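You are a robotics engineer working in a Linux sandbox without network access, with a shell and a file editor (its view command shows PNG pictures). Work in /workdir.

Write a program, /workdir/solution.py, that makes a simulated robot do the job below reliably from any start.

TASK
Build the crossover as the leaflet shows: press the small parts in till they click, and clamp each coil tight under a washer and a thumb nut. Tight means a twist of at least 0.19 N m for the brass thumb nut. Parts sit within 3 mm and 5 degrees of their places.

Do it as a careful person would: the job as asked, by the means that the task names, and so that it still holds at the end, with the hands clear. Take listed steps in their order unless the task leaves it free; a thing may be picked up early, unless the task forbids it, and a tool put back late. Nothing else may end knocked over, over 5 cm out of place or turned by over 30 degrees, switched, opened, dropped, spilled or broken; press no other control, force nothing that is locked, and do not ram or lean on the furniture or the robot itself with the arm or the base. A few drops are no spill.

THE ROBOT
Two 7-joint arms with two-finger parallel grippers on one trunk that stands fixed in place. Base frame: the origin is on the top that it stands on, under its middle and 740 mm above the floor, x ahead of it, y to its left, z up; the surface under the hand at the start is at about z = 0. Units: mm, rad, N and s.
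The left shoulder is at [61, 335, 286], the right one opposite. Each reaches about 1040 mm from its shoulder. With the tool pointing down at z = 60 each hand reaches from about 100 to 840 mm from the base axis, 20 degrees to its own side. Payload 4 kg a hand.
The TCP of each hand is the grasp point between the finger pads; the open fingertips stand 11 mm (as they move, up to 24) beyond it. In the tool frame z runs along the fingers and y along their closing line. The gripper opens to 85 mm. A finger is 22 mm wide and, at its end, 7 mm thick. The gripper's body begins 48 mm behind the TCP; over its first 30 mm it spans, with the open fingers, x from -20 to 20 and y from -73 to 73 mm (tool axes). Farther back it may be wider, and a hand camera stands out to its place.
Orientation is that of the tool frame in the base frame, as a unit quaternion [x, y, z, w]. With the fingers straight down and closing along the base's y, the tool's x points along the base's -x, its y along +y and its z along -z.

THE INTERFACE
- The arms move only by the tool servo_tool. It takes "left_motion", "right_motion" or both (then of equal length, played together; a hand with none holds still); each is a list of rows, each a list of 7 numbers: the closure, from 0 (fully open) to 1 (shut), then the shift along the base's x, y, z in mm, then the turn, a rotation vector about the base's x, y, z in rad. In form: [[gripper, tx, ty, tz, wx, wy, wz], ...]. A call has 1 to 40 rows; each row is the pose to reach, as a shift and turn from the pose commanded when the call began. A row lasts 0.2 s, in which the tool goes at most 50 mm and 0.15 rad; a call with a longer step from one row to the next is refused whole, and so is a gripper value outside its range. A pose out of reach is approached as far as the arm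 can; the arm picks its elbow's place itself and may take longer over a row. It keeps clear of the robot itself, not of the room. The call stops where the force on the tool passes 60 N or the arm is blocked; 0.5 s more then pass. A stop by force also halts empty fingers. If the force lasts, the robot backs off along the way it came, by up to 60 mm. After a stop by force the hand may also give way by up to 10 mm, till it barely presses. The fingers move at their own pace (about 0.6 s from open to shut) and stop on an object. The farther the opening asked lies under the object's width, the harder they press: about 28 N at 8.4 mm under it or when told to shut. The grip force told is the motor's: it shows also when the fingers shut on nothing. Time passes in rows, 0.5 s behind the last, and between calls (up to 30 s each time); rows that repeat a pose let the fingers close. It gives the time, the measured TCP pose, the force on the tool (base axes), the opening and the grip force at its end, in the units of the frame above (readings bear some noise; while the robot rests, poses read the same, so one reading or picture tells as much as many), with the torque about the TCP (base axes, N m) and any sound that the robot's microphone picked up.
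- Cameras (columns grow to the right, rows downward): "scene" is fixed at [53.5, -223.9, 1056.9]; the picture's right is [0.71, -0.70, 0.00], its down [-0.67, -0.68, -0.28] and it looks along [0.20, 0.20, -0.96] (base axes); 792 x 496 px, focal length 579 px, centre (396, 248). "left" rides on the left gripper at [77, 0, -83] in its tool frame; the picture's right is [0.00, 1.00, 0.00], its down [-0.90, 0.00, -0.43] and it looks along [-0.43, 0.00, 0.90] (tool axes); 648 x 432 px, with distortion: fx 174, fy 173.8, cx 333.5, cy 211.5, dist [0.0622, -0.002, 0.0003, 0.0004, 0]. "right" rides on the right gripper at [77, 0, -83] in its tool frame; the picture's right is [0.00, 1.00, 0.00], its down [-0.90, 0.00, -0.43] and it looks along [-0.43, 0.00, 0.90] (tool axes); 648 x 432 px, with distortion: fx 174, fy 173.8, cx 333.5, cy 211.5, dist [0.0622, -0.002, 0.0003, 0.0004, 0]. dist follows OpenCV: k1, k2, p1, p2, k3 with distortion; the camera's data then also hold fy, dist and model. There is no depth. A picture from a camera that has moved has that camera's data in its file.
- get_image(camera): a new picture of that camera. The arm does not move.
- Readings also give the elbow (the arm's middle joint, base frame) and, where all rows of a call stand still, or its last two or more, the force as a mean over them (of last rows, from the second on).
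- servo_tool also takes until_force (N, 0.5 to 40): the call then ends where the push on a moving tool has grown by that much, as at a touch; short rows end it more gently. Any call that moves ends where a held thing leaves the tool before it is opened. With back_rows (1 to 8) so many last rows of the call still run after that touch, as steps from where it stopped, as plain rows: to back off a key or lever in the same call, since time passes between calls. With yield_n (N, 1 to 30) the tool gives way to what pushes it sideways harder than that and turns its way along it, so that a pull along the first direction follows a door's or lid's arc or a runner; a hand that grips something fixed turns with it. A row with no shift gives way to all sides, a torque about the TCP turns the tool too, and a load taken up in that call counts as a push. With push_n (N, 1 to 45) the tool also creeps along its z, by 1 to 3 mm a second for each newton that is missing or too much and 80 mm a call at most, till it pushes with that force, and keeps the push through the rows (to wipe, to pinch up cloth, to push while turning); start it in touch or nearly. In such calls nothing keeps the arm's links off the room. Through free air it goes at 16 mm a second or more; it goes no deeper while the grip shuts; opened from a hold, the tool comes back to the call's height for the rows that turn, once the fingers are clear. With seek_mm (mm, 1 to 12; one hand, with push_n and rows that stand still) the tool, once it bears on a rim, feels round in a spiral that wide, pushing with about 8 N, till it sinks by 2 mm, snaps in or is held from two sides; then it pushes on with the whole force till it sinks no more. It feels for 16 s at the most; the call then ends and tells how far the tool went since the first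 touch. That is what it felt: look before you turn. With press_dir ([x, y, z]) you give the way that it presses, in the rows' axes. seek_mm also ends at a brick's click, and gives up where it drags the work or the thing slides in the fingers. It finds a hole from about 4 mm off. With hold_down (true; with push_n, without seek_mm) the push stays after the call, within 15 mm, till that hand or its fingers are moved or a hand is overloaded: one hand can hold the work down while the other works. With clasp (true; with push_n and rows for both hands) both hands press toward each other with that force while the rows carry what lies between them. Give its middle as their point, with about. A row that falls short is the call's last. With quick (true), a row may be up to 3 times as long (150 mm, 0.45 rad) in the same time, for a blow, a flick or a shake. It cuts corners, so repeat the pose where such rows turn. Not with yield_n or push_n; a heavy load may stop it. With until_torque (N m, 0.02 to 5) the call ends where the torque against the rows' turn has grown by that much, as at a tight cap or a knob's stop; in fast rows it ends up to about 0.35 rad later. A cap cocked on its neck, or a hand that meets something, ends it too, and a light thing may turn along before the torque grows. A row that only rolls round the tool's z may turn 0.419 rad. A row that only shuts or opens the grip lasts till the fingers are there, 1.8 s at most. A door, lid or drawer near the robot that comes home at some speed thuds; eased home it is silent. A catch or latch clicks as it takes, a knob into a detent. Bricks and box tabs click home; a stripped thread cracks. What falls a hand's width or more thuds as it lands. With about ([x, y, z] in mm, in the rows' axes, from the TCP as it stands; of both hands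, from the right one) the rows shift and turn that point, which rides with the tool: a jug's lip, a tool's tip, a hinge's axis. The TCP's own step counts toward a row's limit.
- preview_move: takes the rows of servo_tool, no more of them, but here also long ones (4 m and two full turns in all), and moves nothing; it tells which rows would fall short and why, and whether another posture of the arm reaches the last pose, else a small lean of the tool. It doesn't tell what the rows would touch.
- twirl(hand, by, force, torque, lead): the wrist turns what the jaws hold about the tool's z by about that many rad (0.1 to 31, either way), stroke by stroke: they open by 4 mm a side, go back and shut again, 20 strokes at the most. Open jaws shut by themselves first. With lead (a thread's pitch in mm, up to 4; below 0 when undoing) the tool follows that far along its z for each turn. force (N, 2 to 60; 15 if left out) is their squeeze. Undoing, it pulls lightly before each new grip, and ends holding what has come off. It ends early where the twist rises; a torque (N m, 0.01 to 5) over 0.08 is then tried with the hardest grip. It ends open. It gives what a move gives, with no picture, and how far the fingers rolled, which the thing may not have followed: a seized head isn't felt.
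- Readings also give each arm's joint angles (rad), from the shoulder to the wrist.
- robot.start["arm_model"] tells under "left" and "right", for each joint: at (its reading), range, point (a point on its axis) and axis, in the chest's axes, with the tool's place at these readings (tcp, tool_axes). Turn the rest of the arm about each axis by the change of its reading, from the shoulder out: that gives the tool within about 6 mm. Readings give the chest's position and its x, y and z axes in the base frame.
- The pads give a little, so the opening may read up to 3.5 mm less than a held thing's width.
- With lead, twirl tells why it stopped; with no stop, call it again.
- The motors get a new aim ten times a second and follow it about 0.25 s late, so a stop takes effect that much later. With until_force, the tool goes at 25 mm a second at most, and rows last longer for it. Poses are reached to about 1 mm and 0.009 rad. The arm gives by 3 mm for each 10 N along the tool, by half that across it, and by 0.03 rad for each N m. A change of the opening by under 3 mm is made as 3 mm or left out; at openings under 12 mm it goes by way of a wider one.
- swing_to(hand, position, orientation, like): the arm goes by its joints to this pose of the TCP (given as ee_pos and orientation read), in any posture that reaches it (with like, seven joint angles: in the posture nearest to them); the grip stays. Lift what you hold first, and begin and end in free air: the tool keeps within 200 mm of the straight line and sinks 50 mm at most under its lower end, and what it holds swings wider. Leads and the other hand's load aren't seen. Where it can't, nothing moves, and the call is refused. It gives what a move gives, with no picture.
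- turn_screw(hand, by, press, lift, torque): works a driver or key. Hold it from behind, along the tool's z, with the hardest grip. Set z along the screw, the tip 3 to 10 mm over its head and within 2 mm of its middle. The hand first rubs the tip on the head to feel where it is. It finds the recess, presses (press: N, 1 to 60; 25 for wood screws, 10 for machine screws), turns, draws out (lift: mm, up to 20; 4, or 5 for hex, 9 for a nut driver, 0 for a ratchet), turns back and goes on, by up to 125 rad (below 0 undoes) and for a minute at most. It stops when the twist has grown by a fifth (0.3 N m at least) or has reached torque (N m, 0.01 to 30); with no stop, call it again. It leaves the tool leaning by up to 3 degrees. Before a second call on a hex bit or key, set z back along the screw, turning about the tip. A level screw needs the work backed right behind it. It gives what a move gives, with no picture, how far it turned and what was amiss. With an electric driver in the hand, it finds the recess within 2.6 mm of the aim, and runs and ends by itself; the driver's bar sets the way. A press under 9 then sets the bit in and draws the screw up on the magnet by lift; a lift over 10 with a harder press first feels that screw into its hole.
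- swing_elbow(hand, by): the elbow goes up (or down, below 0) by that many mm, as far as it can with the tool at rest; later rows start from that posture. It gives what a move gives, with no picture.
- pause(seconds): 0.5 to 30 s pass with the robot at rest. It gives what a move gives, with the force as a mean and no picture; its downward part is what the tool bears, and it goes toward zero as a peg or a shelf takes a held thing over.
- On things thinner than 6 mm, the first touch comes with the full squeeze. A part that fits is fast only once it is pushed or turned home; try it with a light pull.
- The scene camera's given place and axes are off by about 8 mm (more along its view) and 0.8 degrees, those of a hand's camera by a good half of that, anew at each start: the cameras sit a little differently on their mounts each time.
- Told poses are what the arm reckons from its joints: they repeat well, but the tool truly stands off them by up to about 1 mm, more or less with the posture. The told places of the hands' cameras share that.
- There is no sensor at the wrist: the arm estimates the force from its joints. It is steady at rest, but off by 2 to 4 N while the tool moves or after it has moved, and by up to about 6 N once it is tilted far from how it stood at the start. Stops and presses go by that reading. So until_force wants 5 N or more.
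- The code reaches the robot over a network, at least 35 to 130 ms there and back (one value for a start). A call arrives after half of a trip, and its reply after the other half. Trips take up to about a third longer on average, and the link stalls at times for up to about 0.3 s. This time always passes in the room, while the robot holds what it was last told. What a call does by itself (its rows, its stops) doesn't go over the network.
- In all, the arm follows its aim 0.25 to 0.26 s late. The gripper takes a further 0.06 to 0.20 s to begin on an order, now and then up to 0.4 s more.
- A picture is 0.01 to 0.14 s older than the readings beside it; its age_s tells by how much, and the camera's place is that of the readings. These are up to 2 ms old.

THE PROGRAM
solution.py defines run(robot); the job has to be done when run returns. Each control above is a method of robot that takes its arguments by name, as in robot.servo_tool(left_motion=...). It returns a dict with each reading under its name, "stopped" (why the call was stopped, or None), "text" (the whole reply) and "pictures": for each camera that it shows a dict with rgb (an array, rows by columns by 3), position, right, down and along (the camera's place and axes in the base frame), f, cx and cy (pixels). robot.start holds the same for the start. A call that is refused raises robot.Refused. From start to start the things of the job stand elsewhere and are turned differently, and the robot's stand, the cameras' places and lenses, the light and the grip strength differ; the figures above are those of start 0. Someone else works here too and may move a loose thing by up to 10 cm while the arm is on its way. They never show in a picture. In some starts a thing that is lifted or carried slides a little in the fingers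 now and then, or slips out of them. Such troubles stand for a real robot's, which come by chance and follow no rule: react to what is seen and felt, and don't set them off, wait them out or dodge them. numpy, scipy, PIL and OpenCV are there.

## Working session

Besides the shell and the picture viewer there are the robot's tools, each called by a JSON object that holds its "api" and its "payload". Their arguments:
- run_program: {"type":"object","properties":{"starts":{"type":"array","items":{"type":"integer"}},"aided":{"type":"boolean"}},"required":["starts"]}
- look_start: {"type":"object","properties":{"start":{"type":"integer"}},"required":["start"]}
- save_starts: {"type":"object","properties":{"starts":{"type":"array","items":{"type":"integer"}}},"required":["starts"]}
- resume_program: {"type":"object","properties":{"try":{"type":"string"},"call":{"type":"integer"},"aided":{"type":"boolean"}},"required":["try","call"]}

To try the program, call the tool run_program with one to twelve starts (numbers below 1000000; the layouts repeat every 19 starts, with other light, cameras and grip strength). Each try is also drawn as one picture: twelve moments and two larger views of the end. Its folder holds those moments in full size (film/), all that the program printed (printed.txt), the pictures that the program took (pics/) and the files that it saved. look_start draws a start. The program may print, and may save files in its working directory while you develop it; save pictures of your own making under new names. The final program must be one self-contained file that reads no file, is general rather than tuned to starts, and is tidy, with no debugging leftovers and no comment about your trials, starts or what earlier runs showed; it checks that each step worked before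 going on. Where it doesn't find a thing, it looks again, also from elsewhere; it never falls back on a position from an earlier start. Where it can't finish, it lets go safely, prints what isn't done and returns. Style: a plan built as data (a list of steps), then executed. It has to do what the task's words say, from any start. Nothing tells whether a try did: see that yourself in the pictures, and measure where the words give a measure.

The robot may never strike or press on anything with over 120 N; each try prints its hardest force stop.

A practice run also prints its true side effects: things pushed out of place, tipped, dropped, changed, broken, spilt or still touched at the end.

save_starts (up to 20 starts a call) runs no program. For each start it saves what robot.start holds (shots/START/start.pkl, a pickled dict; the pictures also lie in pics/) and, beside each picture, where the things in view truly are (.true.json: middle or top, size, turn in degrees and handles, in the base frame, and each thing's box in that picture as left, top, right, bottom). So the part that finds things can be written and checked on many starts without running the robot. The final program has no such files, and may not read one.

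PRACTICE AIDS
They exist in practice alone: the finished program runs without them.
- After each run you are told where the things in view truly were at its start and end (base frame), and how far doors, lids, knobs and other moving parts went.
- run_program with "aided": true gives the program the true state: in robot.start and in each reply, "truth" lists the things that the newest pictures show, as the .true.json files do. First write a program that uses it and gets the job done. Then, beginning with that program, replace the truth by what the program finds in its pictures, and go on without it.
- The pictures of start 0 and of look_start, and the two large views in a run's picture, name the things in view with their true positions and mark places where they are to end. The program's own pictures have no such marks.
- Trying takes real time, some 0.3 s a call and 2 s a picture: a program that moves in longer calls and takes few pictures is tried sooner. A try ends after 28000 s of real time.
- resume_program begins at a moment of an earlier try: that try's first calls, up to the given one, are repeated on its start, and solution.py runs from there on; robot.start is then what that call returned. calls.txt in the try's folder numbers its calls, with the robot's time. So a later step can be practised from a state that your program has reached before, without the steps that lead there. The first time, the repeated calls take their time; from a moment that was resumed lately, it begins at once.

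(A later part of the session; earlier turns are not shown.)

```bash
cd /workdir && cat src/30_arm.py src/40_vision.py
```

```text
# ---------------------------------------------------------------- the robot's model

FULL_OPENING = 85.0
FINGER_HALF = 11.0
CAMERA_MOUNT = frame((77, 0, -83), spin((0, -1, 0), 0.445) @ spin(UP, np.pi / 2))
ROBOT_SOLIDS = [column_solid(0, 0, 49, 70), box_solid(-130, 70, -29, 29, 93, 68), column_solid(-25, 0, 22, 1200),
                column_solid(60, 330, 48, 340), column_solid(60, -330, 48, 340)]


def fingertip(opening):
    """How far the fingertips stand beyond the TCP; they swing on a 57 mm link."""
    return np.sqrt(57.1 ** 2 - (opening / 2 - 4.9) ** 2) - 32.8


@functools.cache
def hand_balls(opening):
    """Balls that cover the fingers, the gripper, its camera and the wrist, in the tool frame."""
    tip, half = fingertip(opening), opening / 2
    knuckle, elbow = np.array([0, half + 21, tip - 48]), np.array([0, 50 + 0.25 * half, -64 - 0.5 * half])
    links = np.linspace(knuckle, elbow, 4)
    finger = np.vstack([
        with_radius(grid(np.linspace(-11, 11, 6), (half, half + 7), (tip, tip - 7)), 0),
        with_radius(grid((-6, 0, 6), [half + 6], (tip - 15, tip - 23, tip - 31)), 6),
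        with_radius(grid((-10, 10), [half + 8], [tip - 45]), 10),
        with_radius(np.vstack([links + (x, 0, 0) for x in (-5, 5)]), 11)])
    return np.vstack([
        finger, finger * (1, -1, 1, 1),
        with_radius(grid([0], (-25, 0, 25), [-70]), 23),
        with_radius(grid([0], [0], [-122]), 43),
        with_radius(grid([0], [0], (-160, -200, -240, -280, -310)), 49),
        with_radius(grid([-48], (-12, 12), (-87, -111)), 12),
        with_radius(grid((72, 88), (-11, 11), [-95]), 17),
        with_radius(grid([58], (-26, 0, 26), [-152]), 24)])


class Chain:
    """One arm's joints."""
    UPPER_ARM, FOREARM, WRIST = 421, 314, 309

    def __init__(self, start, hand):
        model = start["arm_model"][hand]
        chest = frame(start["chest position"], np.array(start["chest axes"]).T)
        self.zero = np.array(model["at"])
        self.low, self.high = np.array(model["range"]).T
        self.points = np.c_[apply(chest, model["point"]), np.ones(7)]
        self.axes = unit(np.array(model["axis"]) @ chest[:3, :3].T)
        self.twists = np.zeros((7, 4, 4))
        self.twists[:, :3, :3] = np.cross(np.eye(3), self.axes[:, None])
        self.twists[:, :3, 3] = np.cross(self.points[:, :3], self.axes)
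        self.tool = chest @ frame(model["tcp"], np.array(model["tool_axes"]).T)
        self.shoulder = np.r_[self.points[0, :2], self.points[1, 2]]

    def forward(self, angles):
        """The tool frame, the joints' places and the joints' axes."""
        turns = (angles - self.zero)[:, None, None]
        links = np.eye(4) + np.sin(turns) * self.twists + (1 - np.cos(turns)) * (self.twists @ self.twists)
        links = np.array(list(itertools.accumulate(links, np.matmul)))
        places = (links @ self.points[..., None])[:, :3, 0]
        return links[-1] @ self.tool, places, (links[:, :3, :3] @ self.axes[..., None])[..., 0]

    def allows(self, angles):
        """Whether the joints keep off their limits, and the elbow and the wrist aren't straight."""
        inside = (angles > self.low + 0.06) & (angles < self.high - 0.06)
        return inside.all() and angles[3] > 0.35 and abs(angles[5]) > 0.12

    def reach(self, angles, target):
        """The angles for a nearby tool frame, with the least joint motion; None if there are none."""
        for _ in range(8):
            tool, places, axes = self.forward(angles)
            miss = np.concatenate([(target[:3, 3] - tool[:3, 3]) / 300, turn_between(tool[:3, :3], target[:3, :3])])
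            if np.abs(miss).max() < 0.004:
                return angles if self.allows(angles) else None
            jacobian = np.hstack([np.cross(axes, tool[:3, 3] - places) / 300, axes])
            change = jacobian @ np.linalg.solve(jacobian.T @ jacobian + 1e-5 * np.eye(6), miss)
            if np.abs(change).max() > 0.5:
                return None
            angles = angles + change
        return None

    def rough_postures(self, pose):
        """Nearly the angles for a pose with the elbow on top, the wrist either way round."""
        tool = tool_frame(pose)
        way = tool[:3, 3] - self.WRIST * tool[:3, 2] - self.shoulder
        span, upper, fore = np.linalg.norm(way), self.UPPER_ARM, self.FOREARM
        if not 262 < span < 722:
            return []
        lean = np.arccos(way[2] / span) - np.arccos((upper ** 2 + span ** 2 - fore ** 2) / (2 * upper * span))
        bend = np.arccos((span ** 2 - upper ** 2 - fore ** 2) / (2 * upper * fore))
        arm = [heading(way) * self.axes[0, 2], lean, 0, bend]
        straight, _, axes = self.forward(np.r_[arm, 0, 0, 0])
        basis = np.array([np.cross(axes[5], axes[4]), axes[5], axes[4]])
        turn = basis @ tool[:3, :3] @ straight[:3, :3].T @ basis.T
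        twist, roll = heading(turn[:, 2]), np.arctan2(turn[2, 1], -turn[2, 0]) * np.sign(axes[4] @ axes[6])
        flex = np.arccos(np.clip(turn[2, 2], -1, 1))
        return [np.r_[arm, wrap(twist + flip), flex * np.cos(flip), wrap(roll + flip)] for flip in (0, np.pi)]

    def postures(self, pose):
        found = [self.reach(angles, tool_frame(pose)) for angles in self.rough_postures(pose)
                 if self.allows(angles) and abs(angles[4]) < 2.3]
        return [angles for angles in found if angles is not None]

    def upright(self, like, radius, height):
        """The posture with the fingers down at this radius and height, its first and last joints as given."""
        angles = self.rough_postures(np.r_[self.shoulder[:2] + (radius, 0), height, 0, 0, 0])[0]
        return np.r_[like[0], angles[1:6], like[6]]

    def link_balls(self, places):
        """Balls along the upper arm's outer half and the forearm."""
        shares = np.linspace(0, 1, 5)[:, None]
        return with_radius(np.vstack([places[a] + shares * (places[b] - places[a]) for a, b in ((2, 3), (3, 5))]), 62)

    def balls(self, angles):
        """Balls that cover the arm and its hand."""
        tool, places, _ = self.forward(angles)
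        hand = [[0, 0, -20, 65], [0, 0, -70, 78], [50, 0, -110, 65], *hand_balls(0)[hand_balls(0)[:, 3] > 40]]
        return np.vstack([self.link_balls(places), moved_balls(np.array(hand), tool)])
# ---------------------------------------------------------------- pictures

# Chroma is log(blue / green) + i log(red / green), less the bench's. Hues: direction from grey, reach, least strength.
GREY = 0.15 - 0.11j
HUES = {"blue": (-0.75, 0.4, 0.15), "green": (-2.3, 0.14, 0.25), "yellow": (3.0, 0.2, 0.27),
        "brass": (2.92, 0.24, 0.22), "orange": (2.38, 0.17, 0.35), "red": (1.66, 0.25, 0.2)}


class View:
    """A hand camera's picture, with the tool frame at which it was taken."""

    def __init__(self, picture, tcp, opening, mount, bench):
        self.rgb = picture["rgb"].astype(np.float32)
        told = Rotation.from_matrix(np.array([picture[k] for k in ("right", "down", "along")]).T)
        self.tool = frame(tcp, told.as_matrix() @ CAMERA_MOUNT[:3, :3].T)
        self.opening, self.mount, self.bench = opening, mount, bench
        self.focal = np.array([picture["f"], picture.get("fy", picture["f"])])
        self.centre = np.array([picture["cx"], picture["cy"]]) - 0.5
        self.dist = np.array(picture.get("dist", np.zeros(5)), float)

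    @property
    def eye(self):
        return (self.tool @ self.mount)[:3, 3]

    def project(self, points):
        local = apply(inverse(self.tool @ self.mount), points)
        depth = np.maximum(local[..., 2], 1e-3)
        x, y = local[..., 0] / depth, local[..., 1] / depth
        k1, k2, p1, p2, k3 = self.dist
        r2 = np.minimum(x * x + y * y, 10)
        gain = 1 + r2 * (k1 + r2 * (k2 + r2 * k3))
        bent = [x * gain + 2 * p1 * x * y + p2 * (r2 + 2 * x * x),
                y * gain + 2 * p2 * x * y + p1 * (r2 + 2 * y * y)]
        return np.clip(np.stack(bent, axis=-1) * self.focal + self.centre, -5000, 5000)

    def sample(self, pixels, image=None):
        """The picture's values at a two-dimensional array of pixels."""
        image = self.rgb if image is None else image
        return cv2.remap(image, pixels.astype(np.float32), None, cv2.INTER_LINEAR)

    def colours(self):
        """How much each pixel has of each colour, from 0 to 1; the bench's tan serves as the white balance."""
        logs = np.log(self.rgb + 3)
        light = logs.mean(axis=2)
        logs = cv2.GaussianBlur(logs, (0, 0), 0.6) - np.log(self.bench + 3, dtype=np.float32)
        chroma = logs[..., 2] - logs[..., 1] + 1j * (logs[..., 0] - logs[..., 1])
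        strength, hue = np.abs(chroma - GREY), np.angle(chroma - GREY)
        maps = {name: ramp(strength, least, least + 0.15) * ramp(np.abs(wrap(hue - middle)), reach + 0.12, reach)
                for name, (middle, reach, least) in HUES.items()}
        lighter = light - cv2.medianBlur((light * 40).astype(np.uint8), 61) / np.float32(40)
        maps["plain"] = ramp(np.abs(chroma), 0.06, 0.12) * ramp(strength, 0.25, 0.16)
        maps["white"] = maps["plain"] * ramp(lighter, 0.05, 0.25)
        maps["coil"] = np.maximum(maps["orange"], maps["plain"] - maps["white"])
        for name, reach in (("blue", 9), ("yellow", 9), ("red", 9), ("brass", 25)):
            near = cv2.dilate(cv2.blur(maps[name], (3, 3)), np.ones((reach, reach), np.uint8))
            maps[name] = np.maximum(maps[name], np.minimum(near, maps["white"]))  # glare and lettering
        return maps

    def open_mask(self):
        """1 where the hand itself doesn't block the view."""
        mask = np.ones(self.rgb.shape[:2], np.uint8)
        mask[:3] = mask[-3:] = mask[:, :3] = mask[:, -3:] = 0
        tip, half = fingertip(self.opening), self.opening / 2
        pieces = [grid((-22, 22), (-75, 75), (-48, -80))]
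        for side in (-1, 1):
            pad = grid((-12, 12), (half - 0.7, half + 8), (tip + 1, tip - 38))
            knuckle = grid((-14, 14), (half + 2, half + 29), (tip - 35, tip - 52))
            links = np.vstack([knuckle, grid((-21, 21), (5, 75), [-60])])
            pieces += [piece * (1, side, 1) for piece in (pad, np.vstack([pad[::2] + (0, 3, 0), knuckle]), links)]
        for piece in pieces:
            hull = cv2.convexHull(self.project(apply(self.tool, piece)).round().astype(np.int32))
            cv2.fillConvexPoly(mask, hull, 0)
        return mask


def plan_points(origin, x_range, y_range, z, step):
    """A level grid of points in a frame, rows along y."""
    x, y = np.meshgrid(np.arange(*x_range, step), np.arange(*y_range, step))
    return apply(origin, np.dstack([x, y, np.full(x.shape, z)]))


def peak(values):
    """The index of the highest value of each row, between samples too."""
    rows = np.arange(len(values))
    index = np.clip(values.argmax(axis=1), 1, values.shape[1] - 2)
    before, top, after = (values[rows, index + k] for k in (-1, 0, 1))
    return index + np.clip(0.5 * (after - before) / np.maximum(2 * top - before - after, 1e-6), -1, 1)


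def find_board(views):
    """The rough frame of the green board, its front toward the robot; None if it isn't seen."""
    step = 4
    points = plan_points(np.eye(4), (-100, 900), (-600, 600), BOARD_TOP, step)
    green = np.zeros(points.shape[:2], np.float32)
    for view in views:
        red, middle, blue = np.moveaxis(view.rgb, 2, 0)
        score = np.clip(((middle - np.maximum(red, blue)) / (middle + 20) - 0.04) / 0.1, 0, 1)
        green = np.maximum(green, view.sample(view.project(points), score))
    patch = plan_points(np.eye(4), (-180, 181), (-180, 181), 0, step)
    best = (0.45, None)
    for yaw in np.radians(np.arange(0, 180, 1.5)):
        outside = (np.abs(patch @ spin(UP, yaw))[..., :2] - BOARD_HALF).max(axis=2)
        inner, rim = outside < 0, (outside >= 0) & (outside < 24)
        score = cv2.filter2D(green, -1, (inner / inner.sum() - rim / rim.sum()).astype(np.float32))
        if score.max() > best[0]:
            middle = points.reshape(-1, 3)[score.argmax()]
            away = middle @ level(yaw + np.pi / 2) > 0
            best = (score.max(), level_frame(*middle[:2], 0, yaw if away else yaw + np.pi))
    return best[1]


def board_lines():
    """Points on the board's white rings and pale rim, with their normals and weights."""
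    circle = ring(1, 0, 60)
    points = [circle * radius + (x, y, BOARD_TOP) for x, y, radius in PRINTED_RINGS]
    normals = [circle, circle]
    along = np.linspace(-0.97, 0.97, 30)[:, None]
    for normal in ring(1, 0, 4):
        points.append((normal + along * np.cross(UP, normal)) * (*BOARD_HALF, 0) + BOARD_TOP * UP)
        normals.append(np.tile(normal, (len(along), 1)))
    return np.vstack(points), np.vstack(normals), np.repeat([1.0, 0.5], 120)


def bright_lines(view):
    grey = view.rgb.min(axis=2)
    return cv2.morphologyEx(grey, cv2.MORPH_TOPHAT, np.ones((7, 7), np.uint8)) * view.open_mask


def match_lines(view, board):
    """The board's frame in this view alone, by trying shifts and turns round the given one."""
    points = board_lines()[0]
    response = cv2.GaussianBlur(np.minimum(bright_lines(view), 60), (0, 0), 1.2)
    for span, step in ((20, 2.5), (3, 1)):
        shifts = grid(*[np.arange(-span, span + 0.1, step)] * 3)
        tries = []
        for yaw in np.arange(-span, span + 0.1, 2 * step) / 300:
            turned = board @ level_frame(0, 0, 0, yaw)
            score = view.sample(view.project(apply(turned, points) + shifts[:, None]), response).mean(axis=1)
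            tries.append((score.max(), frame(shifts[score.argmax()]) @ turned))
        board = max(tries, key=lambda t: t[0])[1]
    return board


def measure_lines(view, board, reach):
    """Where the board's lines lie in the picture: their indices, pixels and pixel normals."""
    points, normals, _ = board_lines()
    pixels = view.project(apply(board, points))
    along = view.project(apply(board, points + 0.2 * np.cross(UP, normals))) - pixels
    along /= np.linalg.norm(along, axis=1, keepdims=True) + 1e-9
    across = along[:, ::-1] * (1, -1)
    offsets = np.arange(-reach - 3, reach + 3.1, 0.25)
    line = pixels[:, None] + across[:, None] * offsets[:, None]
    grey = view.rgb.min(axis=2)
    profile = sum(view.sample(line + k * along[:, None], grey) for k in (-1, 0, 1)) / 3
    profile = cv2.GaussianBlur(profile, (13, 1), 2.0)
    before, middle, after = profile[:, :-24], profile[:, 12:-12], profile[:, 24:]
    index = peak(middle - (before + after) / 2)
    height = (middle - np.maximum(before, after))[np.arange(len(index)), index.round().astype(int)]
    found = pixels + across * (index * 0.25 - reach)[:, None]
    good = (height > 14) & (np.abs(index * 0.25 - reach) < reach - 0.2)
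    good &= view.sample(line, view.open_mask).all(axis=1)
    return np.flatnonzero(good), found[good], across[good]


def calibrate(views, board):
    """Fits a camera's mount and the board's frame to its views; None if they don't agree."""
    points, _, weights = board_lines()
    seen = [match_lines(view, board) for view in views]
    spread = np.array([6, 6, 8, 0.01, 0.01, 0.01, 50, 50, 0.7, 0.2])

    def unpack(x):
        for view in views:
            view.mount = CAMERA_MOUNT @ nudge(x[:6])
        return board @ level_frame(*x[6:])

    def misses(x):
        fitted = unpack(x)
        return np.concatenate([
            ((view.project(apply(fitted, points[index])) - pixels) * across).sum(axis=1) * weights[index]
            for view, (index, pixels, across) in zip(views, lines)])

    x = np.zeros(10)
    for reach in (3, 2.5, 2):
        lines = [measure_lines(view, guess, reach) for view, guess in zip(views, seen)]
        if sum(len(index) for index, _, _ in lines) < 40 * len(views):
            return None
        for loss in ("soft_l1", "cauchy"):
            x = least_squares(lambda x: np.r_[misses(x), x / spread], x, loss=loss, f_scale=0.5, x_scale=spread).x
        seen = [unpack(x)] * len(views)
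    return (views[0].mount, seen[0]) if np.median(np.abs(misses(x))) < 0.45 else None
```

```bash
cd /workdir && cat src/50_hand.py src/55_world.py src/57_parts.py
```

```text
# ---------------------------------------------------------------- driving a hand

SWING_STAGE = np.array([1.2, 1.2, 1.2, 1.2, 1.6, 1.2, 3.2])


class Trouble(Exception):
    """Something didn't work this time; the step may be tried again, after a look at where."""

    def __init__(self, what, where=None):
        super().__init__(what)
        self.where = where


class Refusal(Trouble):
    """The robot refused a call, and nothing moved."""


class Hand:
    """One arm with its gripper and camera. The rig holds the newest readings."""

    def __init__(self, rig, name):
        self.rig, self.name = rig, name
        self.side = 1 if name == "left" else -1
        self.chain = Chain(rig.readings, name)
        self.aim_opening(self.opening)
        self.aim = self.tool  # the frame from which the next rows count
        self.mount = CAMERA_MOUNT
        self.bench = None    # the bench's colour as its camera sees it
        self.board = None    # the board's frame as this arm reckons it
        self.part = None     # what it holds
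        self.held = None     # that part's frame in the tool frame
        self.berth = None    # its posture while the other hand works

    def reading(self, what):
        return self.rig.readings[f"{self.name}_{what}"]

    @property
    def tool(self):
        return frame(self.reading("ee_pos"), Rotation.from_quat(self.reading("orientation")).as_matrix())

    @property
    def pose(self):
        return tool_pose(self.tool)

    @property
    def angles(self):
        return np.array(self.reading("joint angles"))

    @property
    def opening(self):
        return self.reading("grip_width")

    @property
    def other(self):
        return next(hand for hand in self.rig.hands if hand is not self)

    @property
    def parked(self):
        return self.berth is not None and np.linalg.norm(self.tool - self.chain.forward(self.berth)[0]) < 15

    def look(self):
        picture = self.rig.robot.get_image(camera=self.name)["pictures"][self.name]
        return View(picture, self.tool[:3, 3], self.opening, self.mount, self.bench)

    def call(self, control, target=None, **arguments):
        """Calls a control that moves this hand; rows count from its target, or from where it stopped."""
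        reply = self.rig.call(control, **arguments)
        self.aim = self.tool if reply["stopped"] or target is None else target
        return reply

    def servo(self, poses, **options):
        targets = [tool_frame(pose) for pose in poses]
        rows = [[self.closure, *(target[:3, 3] - self.aim[:3, 3]).tolist(),
                 *turn_between(self.aim[:3, :3], target[:3, :3]).tolist()] for target in targets]
        return self.call("servo_tool", targets[-1], **{f"{self.name}_motion": rows}, **options)

    def rows_to(self, pose, step):
        start = tool_pose(self.aim)
        poses = between([start, facing_like(pose, start)], step)
        return [poses[first:first + 20] for first in range(0, len(poses), 20)]

    def check(self, reply):
        if reply["stopped"]:
            raise Trouble(f"the {self.name} hand stopped: {reply['stopped']}")

    def go(self, pose, step=22.0):
        """Goes straight to a pose through free air."""
        for _ in range(3):
            for poses in self.rows_to(pose, step):
                self.check(self.servo(poses))
            if np.linalg.norm(self.pose[:3] - pose[:3]) < 1.3:
                return
            self.aim = self.tool
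        if np.linalg.norm(self.pose[:3] - pose[:3]) > 4:
            raise Trouble(f"the {self.name} hand fell short")

    def swing(self, angles, tool=None):
        """Goes by the joints to a posture, in stages that keep it on the straight line between the angles."""
        count = 1 + int(np.abs((angles - self.angles) / SWING_STAGE).max())
        stages = np.linspace(self.angles, angles, 1 + count)[1:]
        targets = [self.chain.forward(stage)[0] for stage in stages]
        targets[-1] = targets[-1] if tool is None else tool
        for stage, target in zip(stages, targets):
            try:
                reply = self.call("swing_to", target, hand=self.name, position=target[:3, 3].tolist(),
                                  orientation=Rotation.from_matrix(target[:3, :3]).as_quat().tolist(),
                                  like=stage.tolist())
            except Refusal:
                for step in np.linspace(self.angles, stage, 7)[1:-1]:
                    self.go(tool_pose(self.chain.forward(step)[0]))
                self.go(tool_pose(target))
            else:
                self.check(reply)

    def drive(self, route, opening=None):
        """Follows a route; an empty hand may take another opening once it has risen."""
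        if route.rise[2] > self.pose[2] + 1:
            self.go(route.rise)
        if opening is not None:
            self.set_opening(opening)
        for angles in route.postures[:-1]:
            self.swing(angles)
        self.swing(route.postures[-1], tool_frame(route.above))
        if route.goal[2] < route.above[2] - 1:
            self.go(route.goal)

    def feel_to(self, pose, force=10, step=4.0):
        """Goes to a nearby pose but stops at a touch; tells whether it touched."""
        return any(self.servo(poses, until_force=force)["stopped"] for poses in self.rows_to(pose, step))

    def aim_opening(self, opening):
        """Sets the opening that the next rows ask for."""
        self.closure = float(np.clip(1 - opening / FULL_OPENING, 0, 1))

    def set_opening(self, opening):
        self.aim_opening(opening)
        self.servo([tool_pose(self.aim)])


class Rig:
    def __init__(self, robot):
        self.robot, self.readings = robot, robot.start
        self.sounds = []
        self.hands = [Hand(self, name) for name in ("left", "right")]

    def call(self, control, **arguments):
        try:
            self.readings = getattr(self.robot, control)(**arguments)
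        except self.robot.Refused as refusal:
            raise Refusal(f"{control} was refused: {refusal}") from None
        self.sounds.append(str(self.readings.get("heard", "")))
        return self.readings

    def heard(self, *words):
        """Whether such a sound came since the sounds were last cleared."""
        return any(word in sound for word in words for sound in self.sounds)

# ---------------------------------------------------------------- the bench and its parts

PART_NORMALS = np.vstack([ALL_ROUND, spin(UP, np.pi / 8).dot(ring(1, 0, 8).T).T])


class Part:
    def __init__(self, kind, place):
        self.kind, self.place = kind, place
        self.fitting = None

    @property
    def middle(self):
        return self.place[:3, 3]

    def solid(self):
        return moved_solid(solid_round(outer_points(self.kind), PART_NORMALS), self.place)


def part_balls(kind):
    points = outer_points(kind)
    points = points if kind.shape == "block" else points[::3]
    return np.vstack([with_radius(points, 0), with_radius(points * (0, 1, 1), 0), [0, 0, 0, min(kind.size) / 2]])


def leaflet_points(leaflet, half=LEAFLET_HALF):
    return apply(leaflet, [(x, y, z) for x in (-half, half) for y, z in LEAFLET_PROFILE])


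def fitting_solid(step):
    (x, y, _), top = step.seat, FITTING_TOPS[step.fitting]
    if step.kind.shape == "disc":
        return column_solid(x, y, 3.5, top)
    length, width = np.array(step.kind.size[:2]) / 2 + (4 if step.kind.shape == "tube" else 0)
    return box_solid(x - length, x + length, y - width, y + width, top)


class World:
    """What is known of the bench. Till the leaflet is measured, it gets all the room it may take."""

    def __init__(self, board):
        self.board, self.parts = board, []
        self.leaflet, self.leaflet_half = board @ frame((0, 195, 0)), LEAFLET_HALF + 100
        self.fixed = ROBOT_SOLIDS + [moved_solid(box_solid(*box), board) for box in BENCH_BOXES]
        self.fittings = {step.fitting: moved_solid(fitting_solid(step), board) for step in PLAN}

    def loose(self, kind=None):
        return [part for part in self.parts if part.fitting is None and kind in (None, part.kind)]

    def missing(self):
        return Counter(step.kind for step in PLAN) - Counter(part.kind for part in self.parts)

    def furniture(self):
        face = (0, LEAFLET_PROFILE[0][1] - LEAFLET_PROFILE[1][1], LEAFLET_PROFILE[1][0] - LEAFLET_PROFILE[0][0])
        normals = np.vstack([ALL_ROUND, grid((-200, 0, 200), [0], [0]) + face]) @ self.leaflet[:3, :3].T
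        return self.fixed + [solid_round(leaflet_points(self.leaflet, self.leaflet_half), normals)]

    def solids(self, without=None, fitting=""):
        """Everything but the bench top; a part, or a fitting with what is on it, may be left out."""
        return (self.furniture() + [solid for name, solid in self.fittings.items() if name != fitting]
                + [part.solid() for part in self.parts if part is not without and part.fitting != fitting])

    def support(self, points):
        """The height of the bench, or of the board or plate on it, under each point."""
        x, y, _ = np.moveaxis(apply(inverse(self.board), points), -1, 0)
        return np.max([top * ((x0 < x) & (x < x1) & (y0 < y) & (y < y1)) for x0, x1, y0, y1, top in BENCH_BOXES[:7]],
                      axis=0)

# ---------------------------------------------------------------- finding the parts

Sighting = namedtuple("Sighting", "score kind place")
PLAN_STEP = 2.5
STILL_THERE, SEEN, UNSEEN = 0.3, 0.42, 0.65  # scores that keep a known part, add a new one, outrank one out of view
ODD = 0.12  # what it costs a sighting to lie in an unusual way


def bench_colour(views, board):
    points = apply(board, np.vstack([grid(range(-260, -150, 6), range(-150, 60, 6), [0]),
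                                     grid(range(-150, 260, 6), range(-200, -125, 6), [0])]))
    samples = []
    for view in views:
        pixels = view.project(points)[None]
        samples.append(view.sample(pixels)[view.sample(pixels, view.open_mask) > 0])
    samples = np.vstack(samples) + 1
    return np.median(samples / samples[:, 1:2], axis=0) * np.median(samples[:, 1])


def plan_view(views, points, names, hidden=None, widest=1.05):
    """Some colour maps at a grid of points, blended from the views that see them most steeply."""
    total, weights = np.zeros((*points.shape[:2], len(names)), np.float32), np.full(points.shape[:2], 1e-6)
    for view in views:
        steepness = unit(view.eye - points)[..., 2]
        inside = steepness > np.cos(widest)
        if not inside.any():
            continue
        window = np.ix_(inside.any(axis=1), inside.any(axis=0))
        pixels = view.project(points[window])
        weight = view.sample(pixels, view.open_mask) * (inside * steepness ** 6)[window]
        if hidden:
            some = points[window][::4, ::4]
            free = hidden.in_sight(view.eye, some.reshape(-1, 3) + 5 * UP).reshape(some.shape[:2])
            weight *= cv2.resize(free.astype(np.float32), weight.shape[::-1]) > 0.99
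        total[window] += np.dstack([view.sample(pixels, view.colours[name]) * weight for name in names])
        weights[window] += weight
    return dict(zip(names, np.moveaxis(total / weights[..., None].astype(np.float32), 2, 0)))


def match_shape(plan, reach, outside, yaws):
    """For each point of a plan view, how well a shape stands out from its rim there, and at which yaw."""
    cells = np.ceil(reach / PLAN_STEP + 4) * PLAN_STEP
    patch = plan_points(np.eye(4), (-cells, cells + 1), (-cells, cells + 1), 0, PLAN_STEP)
    scores = []
    for yaw in yaws:
        distance = outside(patch @ spin(UP, yaw))
        inner, rim = distance < 0, (distance > 2) & (distance < 9)
        scores.append(cv2.filter2D(plan, -1, (inner / inner.sum() - rim / rim.sum()).astype(np.float32)))
    return np.max(scores, axis=0), np.asarray(yaws)[np.argmax(scores, axis=0)]


def find_leaflet(world, views):
    """The frame of the standing leaflet, from the white margin along its foot; None if it isn't seen."""
    def outside(points):
        return np.where(points[..., 1] > 10, 99, np.maximum(np.abs(points[..., 0]) - LEAFLET_HALF, -points[..., 1]))

    points = plan_points(world.board, (-400, 400), (92, 270), 0, PLAN_STEP)
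    plan = plan_view(views, points, ["plain"], widest=1.25)["plain"]
    scores, yaws = match_shape(plan, LEAFLET_HALF, outside, np.arange(-0.3, 0.3, 0.01))
    best = np.unravel_index(scores.argmax(), scores.shape)
    foot = frame(points[best], world.board[:3, :3] @ spin(UP, yaws[best]))
    return foot @ frame((0, -LEAFLET_PROFILE[0][0] - 4, 0)) if scores[best] > 0.3 else None


def prism_edges(corners, low, high):
    """Rows for points on an upright prism's edges: place, stretch of edge, and the normals of the two faces."""
    sides = np.roll(corners, -1, axis=0) - corners
    normals = unit(np.cross(sides, UP))
    lines = [(corner + z * UP, side, normal, up * UP)
             for corner, side, normal in zip(corners, sides, normals) for z, up in ((low, -1), (high, 1))]
    lines += [(corner + low * UP, (high - low) * UP, before, after)
              for corner, before, after in zip(corners, np.roll(normals, 1, axis=0), normals)]
    rows = []
    for start, stretch, *faces in lines:
        count = int(np.ceil(np.linalg.norm(stretch) / 3))
        rows += [(start + stretch * (k + 0.5) / count, stretch / count, *faces) for k in range(count)]
    return np.array(rows)


@functools.cache
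def part_edges(kind):
    x, y, z = np.array(kind.size) / 2
    if kind.shape == "block":
        return prism_edges(np.array([(-x, -y, 0), (x, -y, 0), (x, y, 0), (-x, y, 0)]), -z, z)
    if kind.shape == "tube":
        bands = [(point * y + side * (x - FUSE_CAP) * UP, np.cross(UP, point) * 2, point, point)
                 for point in ring(1, 0, 24) for side in (-1, 1) if kind == FUSE]
        return np.array([*prism_edges(ring(y, 0, 24), -x, x), *bands])[..., ::-1]
    hole = [(point * HOLE_RADIUS + side * z * UP, np.cross(UP, point) * 4, side * UP, side * UP)
            for point in ring(1, 0, 16) for side in (-1, 1)]
    return np.vstack([prism_edges(ring(x, 0, 40), -z + NUT_HUB * (kind == NUT), z), hole])


def visible_lines(kind, eye):
    """What an eye in a part's frame sees of it: points, their stretches, ways outward and kinds of line."""
    points, stretches, first, second = np.moveaxis(part_edges(kind), 1, 0)
    facing = [((eye - points) * face).sum(axis=1) > 0 for face in (first, second)]
    outline = facing[0] ^ facing[1]
    shown = outline | facing[0] & facing[1] & (np.abs((first * second).sum(axis=1) - 0.75) > 0.245)
    lines = [points[shown], stretches[shown], (first + second)[shown], np.where(outline, "outline", "crease")[shown]]
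    if kind.pitch:
        pins = np.vstack([pin_points(kind, out) for out in (2.5, 4, 5.5, 7)])
        pins = pins[Obstacles([solid_round(body_points(kind) * 1.1, ALL_ROUND)]).in_sight(eye, pins)]
        more = [pins, np.tile(3 * UP, (len(pins), 1)), pins * (1, 0, 0), np.full(len(pins), "pin")]
        lines = [np.concatenate(pair) for pair in zip(lines, more)]
    return lines


def line_evidence(view, kind, place, moves, reach):
    """For each line of a part in a view: its weight, how it shifts with the moves, and the evidence across it."""
    points, stretches, outward, sorts = visible_lines(kind, apply(inverse(place), view.eye))
    pixels = view.project(apply(place, points))
    along = 10 * (view.project(apply(place, points + stretches / 10)) - pixels)
    lengths = np.linalg.norm(along, axis=1) + 1e-6
    along /= lengths[:, None]
    across = along[:, ::-1] * (1, -1)
    across *= np.sign(((view.project(apply(place, points + outward / 10)) - pixels) * across).sum(axis=1))[:, None]
    shifts = np.array([10 * ((view.project(apply(place @ nudge(move / 10), points)) - pixels) * across).sum(axis=1)
                       for move in moves])
    span = int(4 * reach * np.abs(shifts).sum(axis=0).max().clip(0, 40)) + 16
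    line = pixels[:, None] + across[:, None] * np.arange(-span, span + 1)[:, None] / 4
    shade = np.sqrt(sum(view.sample(line + k * along[:, None]) for k in (-0.8, 0, 0.8)) / 3)
    shade = cv2.GaussianBlur(shade, (9, 1), 1.5)
    colour = view.sample(line, view.colours[kind.colour])

    def beside(values, by):
        return np.roll(values, by, axis=1), np.roll(values, -by, axis=1)

    step = np.linalg.norm(np.subtract(*beside(shade, 2)), axis=2)
    step = step / (step + 1.0)
    evidence = 2 * (step - cv2.GaussianBlur(step, (33, 1), 8))
    inside, outside = beside(cv2.blur(colour, (9, 1)), 6)
    evidence += 0.7 * (inside - outside) * (sorts == "outline")[:, None]
    ridge = np.linalg.norm(np.median([np.zeros_like(shade)] + [shade - side for side in beside(shade, 7)], axis=0), axis=2)
    evidence = np.where((sorts == "pin")[:, None], 3 * ridge / (ridge + 0.6) - 1, evidence)
    clear = cv2.erode(view.sample(line, view.open_mask), np.ones((1, 13), np.uint8))
    return lengths * clear[:, span], shifts, evidence * clear


def fit_part(views, kind, place, moves, stiffness=0.0):
    """Moves a part, by up to these moves in its own frame, till its lines match; gives the score and the place."""
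    moves = np.array(moves, float)
    tries = grid(*[np.linspace(-1, 1, {1: 21, 2: 15, 3: 11, 4: 7}.get(len(moves), 5))] * len(moves))
    moved, score = np.zeros(len(moves)), 0.0
    for reach in (1, 0.3, 0.1):
        total, weight = np.zeros(len(tries)), 1e-6
        for view in views:
            weights, shifts, evidence = line_evidence(view, kind, place, moves, reach)
            index = np.clip(4 * reach * tries @ shifts + evidence.shape[1] / 2, 0, evidence.shape[1] - 1).astype(int)
            total += evidence[np.arange(len(weights)), index] @ weights
            weight += weights.sum()
        best = np.argmax(total / weight - stiffness * np.linalg.norm(moved + reach * tries, axis=1))
        moved, score = moved + reach * tries[best], total[best] / weight
        place = place @ nudge(reach * tries[best] @ moves)
    return Sighting(score, kind, place)


def round_axis(kind):
    return {"tube": np.array([1.0, 0, 0]), "disc": UP, "block": np.zeros(3)}[kind.shape]


def moves_of(kind, axes, shifts, turns):
    """Shifts along and turns about these axes in a part's frame, without those that wouldn't show."""
    moves = [np.r_[by * axis, 0, 0, 0] for axis, by in zip(axes, shifts) if by]
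    return moves + [np.r_[0, 0, 0, by * axis] for axis, by in zip(axes, turns) if by and abs(axis @ round_axis(kind)) < 0.9]


def best_views(views, kind, place, hidden):
    """The few views that show a part at this place best."""
    corners, ranked = apply(place, body_points(kind)), []
    for view in views:
        way = view.eye - place[:3, 3]
        share, detail = view.sample(view.project(corners)[None], view.open_mask).mean(), way[2] / (way @ way)
        if share > 0.6 and detail > 1 / 650 and hidden.in_sight(view.eye, place[None, :3, 3] + 8 * UP)[0]:
            ranked.append((share ** 3 * detail, view))
    ranked.sort(key=lambda pair: -pair[0])
    return [view for rank, view in ranked[:3] if rank > 0.3 * ranked[0][0]]


def lying_turns(kind):
    """The ways in which a part can lie, each with the turns that keep its outline, the usual way first."""
    quarter, half = spin((1, 0, 0), np.pi / 2), spin(UP, np.pi)
    on_end = spin((0, 1, 0), np.pi / 2)
    return {"tube": [[np.eye(3)], [on_end]], "disc": [[np.eye(3)], [quarter]],
            "block": [[quarter, half @ quarter], [quarter @ quarter], [on_end, half @ on_end]]}[kind.shape]


def guesses(world, views, hidden):
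    """Where the plan view shows something of a part's colour and outline: kinds with rough places."""
    ground = plan_points(world.board, WORK_AREA[:2], WORK_AREA[2:], 0, PLAN_STEP)
    ground[..., 2] = world.support(ground)
    names = sorted({step.kind.colour for step in PLAN})
    plans = {z: plan_view(views, ground + z * UP, names, hidden) for z in (10, 22)}
    for kind in dict.fromkeys(step.kind for step in PLAN):
        for turns in lying_turns(kind):
            half = np.abs(turns[0]) @ kind.size / 2
            circle = abs(turns[0][2] @ round_axis(kind)) > 0.9

            def outside(points):
                return np.linalg.norm(points, axis=2) - half[0] if circle else (np.abs(points) - half)[..., :2].max(axis=2)

            plan = plans[10 if half[2] < 10 else 22][kind.colour]
            scores, yaws = match_shape(plan, np.hypot(*half[:2]), outside, [0] if circle else np.arange(12) * np.pi / 12)
            peaks = (scores > 0.35) & (scores == cv2.dilate(scores, np.ones((11, 11), np.uint8)))
            for point, yaw in zip(ground[peaks], yaws[peaks]):
                for turn in turns:
                    yield kind, frame(point + half[2] * UP, world.board[:3, :3] @ spin(UP, yaw) @ turn)


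def fit_lying(views, kind, place, height):
    """Fits a part that lies as given, but with its lowest corner at this height."""
    place = frame(UP * (height - apply(place, body_points(kind))[:, 2].min())) @ place
    return fit_part(views, kind, place, moves_of(kind, place[:3, :3], (6, 6, 0), (0, 0, 0.2)))[1]


def fit_leaning(views, kind, place, height):
    """Fits a part that has one end or side up on something, and its lowest corner at this height."""
    for _ in range(2):
        moves = moves_of(kind, place[:3, :3], (5, 5, 0), (0, 0, 0)) + moves_of(kind, np.eye(3), (0, 0, 0), [0.3] * 3)
        place = fit_part(views, kind, place, moves)[1]
        ray = place[:3, 3] - views[0].eye
        place = frame(ray / ray[2] * (height - apply(place, body_points(kind))[:, 2].min())) @ place
    return place


def rate(views, kind, place):
    """How surely a part lies there. The views may disagree by the little that the arms misjudge."""
    moves = moves_of(kind, place[:3, :3], (2, 2, 0), (0, 0, 0))
    score = np.average([fit_part([view], kind, place, moves)[0] for view in views], weights=(3, 2, 1)[:len(views)])
    usual = abs(place[2, :3] @ lying_turns(kind)[0][0][2]) > 0.985
    return score - ODD * (not (usual or kind.shape == "tube" and abs(place[2, 0]) < 0.15))


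def sight_at(world, views, kind, place, hidden):
    """The best fit of a part that lies near a rough place; None if no view shows that place."""
    views = best_views(views, kind, place, hidden)
    if not views:
        return None
    heights = set(world.support(apply(place, body_points(kind))))
    places = [fit_lying(views, kind, place, height) for height in heights]
    if len(heights) > 1 or np.all(np.abs(apply(inverse(world.board), place[:3, 3])[:2]) < BOARD_HALF):
        places.append(fit_leaning(views, kind, frame(5 * UP) @ places[0], min(heights)))
    return max((Sighting(rate(views, kind, place), kind, place) for place in places), key=lambda seen: seen.score)


def overlaps(part, others):
    core = with_radius(apply(part.place, part_balls(part.kind)[:, :3] * 0.6), 0)
    return any(np.linalg.norm(other.middle - part.middle) < 60 and Obstacles([other.solid()]).clearance(core) < 0
               for other in others)


def update_parts(world, views):
    """Takes in what these views show: known parts are followed, missing ones struck out and new ones added."""
    fitted = [part for part in world.parts if part.fitting]
    hidden = Obstacles(world.furniture() + [part.solid() for part in fitted])
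    found = []
    for part in world.loose():
        seen = sight_at(world, views, part.kind, part.place, hidden)
        if seen is None:
            found.append((UNSEEN, part))
        elif seen.score > STILL_THERE:
            part.place = seen.place
            found.append((seen.score + 0.04, part))
    for kind, place in guesses(world, views, hidden):
        seen = hidden.clearance(np.r_[place[:3, 3], 0][None]) > 2 and sight_at(world, views, kind, place, hidden)
        if seen and seen.score > SEEN and hidden.clearance(np.r_[seen.place[:3, 3], 0][None]) > 2:
            found.append((seen.score, Part(kind, seen.place)))
    world.parts = fitted
    for score, part in sorted(found, key=lambda pair: -pair[0]):
        if part.kind in world.missing() and not overlaps(part, world.parts):
            world.parts.append(part)
```

```bash
cd /workdir && cat src/60_plan.py
```

```text
# ---------------------------------------------------------------- planning

# A route rises straight to a pose, swings through some postures to above its goal and comes straight down.
Route = namedtuple("Route", "rise postures above goal arrival")
Grasp = namedtuple("Grasp", "pose held width opening rank")
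Move = namedtuple("Move", "hand part grasp route rest")   # rest: where it is laid down first, if at all
HOVER = 36
SWING_LEVEL = 72
DETOURS = [(380, 170), (300, 230), (480, 200), (300, 340), (420, 340)]   # radius and height
LEVERS = np.array([600, 600, 300, 500, 300, 330, 90])
GRASP_TILTS = (0, -0.3, 0.3, -0.6, 0.6, -0.8, 0.75, -0.92, -1.04)
GRASP_SHIFTS = (0, 4, -4, 7.5, -7.5)
RESTING_TILTS = (-1.1, 0.8)
BENCH_TOP = np.array([[0.0, 0.0, 1.0, 0.0]])


class Space:
    """The room that one hand has among some obstacles, with a given opening and load."""

    def __init__(self, hand, obstacles, opening, kind=None, held=None):
        self.hand, self.obstacles = hand, obstacles
        self.balls = hand_balls(opening)
        if kind is not None:
            self.balls = np.vstack([self.balls, moved_balls(part_balls(kind), held)])

    def gap(self, pose):
        return self.obstacles.clearance(moved_balls(self.balls, tool_frame(pose)))

    def follow(self, angles, start, end, margin):
        """The angles after a straight move; None if the arm can't make it or comes too near something."""
        chain = self.hand.chain
        for pose in between([start, end]):
            angles = chain.reach(angles, tool_frame(pose))
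            if angles is None or self.gap(pose) < margin:
                return None
        return angles if self.obstacles.clearance(chain.link_balls(chain.forward(angles)[1])) > 10 else None

    def posture_gap(self, angles):
        tool, places, _ = self.hand.chain.forward(angles)
        return self.obstacles.clearance(np.vstack([moved_balls(self.balls, tool), self.hand.chain.link_balls(places)]))

    def can_swing(self, start, end):
        """Whether the straight line between two postures keeps clear and doesn't dip."""
        margin = min(16, self.posture_gap(start) - 1.5, self.posture_gap(end) - 1.5)
        line = np.linspace(start, end, 3 + int(np.abs(end - start) @ LEVERS / 30))
        heights = [self.hand.chain.forward(angles)[0][2, 3] for angles in (start, end, *line[2::5])]
        return (margin > 2 and min(heights) > min(heights[:2]) - 25
                and all(self.posture_gap(angles) > margin for angles in (*line[4::8], *line)))

    def aloft(self, pose):
        """Poses near this one from which a swing may begin: with the hand and its load above all parts, if it can be."""
        balls = moved_balls(self.balls, tool_frame(pose))
        up = max(0, SWING_LEVEL - (balls[:, 2] - balls[:, 3]).min())
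        return [raised(pose, up), backed(pose, up / np.cos(pose[4])), raised(pose, up + 50), backed(pose, 50), pose]

    def ways(self, start, end):
        """Postures to go through between two others, the shortest ways first."""
        yield [end]
        middle = (start + end) / 2
        for stops in ([middle], [start, end], [start], [end], [start, np.r_[middle[:6], start[6]], end],
                      [start, np.r_[middle[:6], start[6]], np.r_[middle[:6], end[6]], end]):
            for radius, height in DETOURS:
                yield [self.hand.chain.upright(stop, radius, height) for stop in stops] + [end]

    def endings(self, goal, onward):
        """The poses and postures from which the hand can come straight to a goal, and go on from there."""
        for above in self.aloft(goal):
            found = []
            for angles in self.hand.chain.postures(above):
                after = self.follow(angles, above, goal, min(4, self.gap(goal) - 1))
                if after is not None and onward(after) is not None:
                    found.append((above, angles, after))
            if found:
                return found
        return []

    def route(self, start, angles, goal, onward=lambda angles: angles, endings=None):
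        """A free way from a pose and its angles to a goal; None if there is none."""
        endings = sorted(endings or self.endings(goal, onward), key=lambda end: np.abs(end[1] - angles).sum())
        for (above, end, arrival), rise in itertools.product(endings, self.aloft(start)):
            first = angles if np.allclose(rise, start) else self.follow(angles, start, rise, min(4, self.gap(start) - 1))
            for postures in self.ways(first, end) if first is not None else ():
                if all(self.can_swing(*leg) for leg in zip([first] + postures, postures)):
                    return Route(rise, postures, above, goal, arrival)
        return None


def in_reach(hand, pose):
    return any(map(hand.chain.allows, hand.chain.rough_postures(pose)))


def grip_lines(kind):
    """Where the jaws may close on a part: the line and its middle in the part's frame, the width and a cost."""
    middle = np.zeros(3)
    if kind.shape == "disc":
        return [(line, middle, kind.size[0], 0) for line in ring(1, 0, 16)[:8]] + [(UP, middle, kind.size[2], 0)]
    lines = [(line, middle, width, 0) for line, width in zip(np.eye(3), kind.size)]
    if 0 < kind.pitch < 2 * FINGER_HALF:
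        lines[2] = (UP, -UP * PIN_LENGTH / 2, kind.size[2] + PIN_LENGTH, 3)
    return lines


def grasp_poses(part):
    """Each way to set the pads on a part as it lies: the tool's pose, the part's width and a cost."""
    kind, rotation = part.kind, part.place[:3, :3]
    heights = apply(part.place, body_points(kind))[:, 2]
    lowest = heights.min() + 1.8
    axis = rotation @ round_axis(kind)
    for line, middle, width, cost in grip_lines(kind):
        closing, middle = rotation @ line, apply(part.place, middle)
        if abs(closing[2]) > 0.45:
            continue
        curved = axis.any() and abs(axis[2]) < 0.7 and abs(axis @ closing) < 0.5
        if curved:
            lows = [middle[2] - kind.size[1] / 2 + kind.grip]
        else:
            lows = [max(lowest, heights.max() - min(kind.size) + kind.grip), middle[2] + 1]
        for sign, tilt, low in itertools.product((1, -1), GRASP_TILTS, lows):
            if low > heights.max() - 4.5 or kind.pitch and line[2] and abs(tilt) > 0.6:
                continue
            pose = np.array([0, 0, 0, heading(sign * closing) - np.pi / 2, tilt, np.arcsin(sign * closing[2])])
            tips = grid((-FINGER_HALF, FINGER_HALF), (-width / 2, width / 2), [fingertip(width)])
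            tips = apply(tool_frame(pose), tips)
            pose[:2] = (middle - tips.mean(axis=0) + level(pose[3]) * FINGER_HALF * np.cos(tilt) * tilt)[:2]
            pose[2] = max(low - curved * 2 * FINGER_HALF * abs(np.sin(tilt)), lowest) - tips[:, 2].min()
            yield pose, width, cost + 2 * (low > lows[0]) + abs(tilt) * (2 if curved else 1)


def grasp_gap(hand, obstacles, pose, width, opening):
    """The room round the hand as it comes down open and as it shuts."""
    gaps = [Space(hand, obstacles, opening).gap(raised(pose, up)) for up in (0, HOVER / 2, HOVER)]
    return min(gaps + [Space(hand, obstacles, width).gap(pose)])


def centred(held, planned):
    """A part's frame in the hand once the jaws have squared it and drawn it to their middle."""
    turn = turn_between(planned[:3, :3], held[:3, :3])[1]
    return frame((held[0, 3], planned[1, 3], held[2, 3]), spin((0, 1, 0), turn) @ planned[:3, :3])


def tool_poses_at(place, kind, held, tilts):
    """The tool's poses that bring a held part to a place, with the hand level and tilted within limits."""
    poses = []
    for symmetry in symmetries(kind):
        tool = place @ symmetry @ inverse(held)
        if tool[2, 2] < -0.3 and abs(tool[2, 1]) < 0.06:
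            poses.append(tool_pose(tool))
    return [pose for pose in poses if tilts[0] <= pose[4] <= tilts[1]]


def seat_poses(step, board, held):
    if step.kind.shape == "tube" and abs(held[1, 0]) > 0.5 or step.kind.pitch and abs(held[1, 2]) > 0.5:
        return []
    tilts = (-0.1, 0.72) if step.kind.pitch else (-0.07, 0.07)
    return tool_poses_at(board @ frame(step.seat), step.kind, held, tilts)


def seat_hover(step):
    """How far over its seat a part clears the fitting."""
    lowest = step.seat[2] + outer_points(step.kind)[:, 2].min()
    return FITTING_TOPS[step.fitting] + 7 - lowest


def resting_place(kind, x, y, yaw):
    if kind.shape == "block":
        return level_frame(x, y, kind.size[1] / 2, yaw) @ frame((0, 0, 0), spin((1, 0, 0), np.pi / 2))
    return level_frame(x, y, kind.size[2] / 2, yaw)


class Planner:
    """Chooses the hand, the grasp and, for a part that lies awkwardly, a better place to lay it."""

    def __init__(self, rig, world):
        self.rig, self.world = rig, world

    def obstacles(self, hand, without=None, fitting="", more=(BENCH_TOP,)):
        """The other arm counts at its berth, since it goes there first."""
        return Obstacles(self.world.solids(without, fitting) + list(more), hand.other.chain.balls(hand.other.berth))

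    def grasps(self, hand, part, without, wanted):
        """The wanted grasps that are in reach and have room, the best first."""
        obstacles, found = self.obstacles(hand, without, more=()), []
        for middle, width, cost in grasp_poses(part):
            balls = moved_balls(hand_balls(width), tool_frame(middle))
            if (balls[:, 2] - balls[:, 3] * 1.1).min() < 1 or not in_reach(hand, middle):
                continue
            for aside in GRASP_SHIFTS:
                pose = np.r_[middle[:3] + aside * np.cos(middle[4]) * level(middle[3]), middle[3:]]
                held = inverse(tool_frame(pose)) @ part.place
                if not wanted(held):
                    break
                gap, play = max((min(grasp_gap(hand, obstacles, pose, width, width + play), play / 2), play)
                                for play in (14, 10, 7, 5))
                if gap > 1.2:
                    rank = min(gap, 5) - cost - 0.25 * abs(aside) - 0.1 * abs(wrap(pose[3] - hand.pose[3]))
                    found.append(Grasp(pose, held, width, width + play, rank))
                if gap > 4 or gap < -9:
                    break
        return sorted(found, key=lambda grasp: -grasp.rank)

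    def delivery(self, hand, part, held, width, start, angles, goals, hover, fitting=""):
        """The first goal to which the held part can be carried and lowered, with the route to above it."""
        carrying = Space(hand, self.obstacles(hand, part), width, part.kind, held)
        leaving = Space(hand, self.obstacles(hand, part, fitting), width + 8)

        def effort(goal):
            return min((np.abs(end - angles).sum() + 1.2 * abs(end[6]) for end in hand.chain.rough_postures(goal)
                        if hand.chain.allows(end)), default=np.inf)

        for goal in sorted(goals, key=effort):
            over = raised(goal, hover)
            if in_reach(hand, goal) and min(leaving.gap(goal), carrying.gap(over) - 2) > 1:
                route = carrying.route(start, angles, over, lambda end: leaving.follow(end, over, raised(goal, -1), -1))
                if route:
                    return goal, route
        return None

    def approach(self, hand, part, without, grasp):
        """The route to the hover pose of a grasp that the arm can come down to; None if there is none."""
        space = Space(hand, self.obstacles(hand, without, more=(part.solid(), BENCH_TOP)), grasp.opening)
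        hover = raised(grasp.pose, HOVER)
        return space.route(hand.pose, hand.angles, hover, lambda end: space.follow(end, hover, grasp.pose, -np.inf))

    def hands_for(self, part):
        return sorted(self.rig.hands, key=lambda hand: 60 * hand.parked - hand.side * part.middle[1])

    def direct_move(self, step, part, without, least_rank, tries=4):
        for hand in self.hands_for(part):
            def goals(held):
                return [pose for pose in seat_poses(step, hand.board, held) if in_reach(hand, pose)]

            for grasp in self.grasps(hand, part, without, goals)[:tries]:
                route = grasp.rank >= least_rank and self.approach(hand, part, without, grasp)
                if route and self.delivery(hand, without, grasp.held, grasp.width, route.goal, route.arrival,
                                           goals(grasp.held), seat_hover(step), step.fitting):
                    return Move(hand, part, grasp, route, None)
        return None

    def free_places(self, part):
        """Places on the bare bench with room round them, the nearest first."""
        spots = apply(self.world.board, grid(np.arange(-360, 361, 40), np.arange(-330, 91, 40), [12]))
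        obstacles = Obstacles(self.world.solids(part))
        spots = [spot for spot in spots if obstacles.clearance(np.r_[spot, 0][None]) > part.kind.size[0] / 2 + 24]
        spots.sort(key=lambda spot: np.linalg.norm(spot - part.middle) + 0.5 * np.linalg.norm(spot - (220, 0, 0)))
        yaws = {"disc": 1, "tube": 2, "block": 12}[part.kind.shape]
        turn = np.pi / 2 if part.kind.shape == "tube" else np.pi / 6
        return [resting_place(part.kind, *spot[:2], k * turn) for spot in spots for k in range(yaws)]

    def resting_move(self, step, part):
        grasps = [(hand, grasp) for hand in self.hands_for(part)
                  for grasp in self.grasps(hand, part, part, lambda held: True)]
        grasps.sort(key=lambda pair: -pair[1].rank)
        places = self.free_places(part)

        @functools.cache
        def good(index):
            return self.direct_move(step, Part(part.kind, places[index]), part, 3, tries=2) is not None

        routes = ((hand, grasp, self.approach(hand, part, part, grasp)) for hand, grasp in grasps)
        for hand, grasp, route in itertools.islice((entry for entry in routes if entry[2]), 10):
            for index, place in enumerate(places):
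                goals = [goal for goal in tool_poses_at(place, part.kind, grasp.held, RESTING_TILTS) if in_reach(hand, goal)]
                if goals and good(index) and self.delivery(hand, part, grasp.held, grasp.width, route.goal,
                                                           route.arrival, goals, HOVER):
                    return Move(hand, part, grasp, route, place)
        return None

    def choose(self, step):
        parts = sorted(self.world.loose(step.kind),
                       key=lambda part: np.linalg.norm(part.middle - apply(self.world.board, step.seat)))
        ways = [lambda part: self.direct_move(step, part, part, 1.5),
                lambda part: self.resting_move(step, part),
                lambda part: self.direct_move(step, part, part, -5)]
        for way, part in itertools.product(ways, parts):
            move = way(part)
            if move:
                return move
        raise Trouble(f"there is no safe way to take the {step.kind.name}")
```

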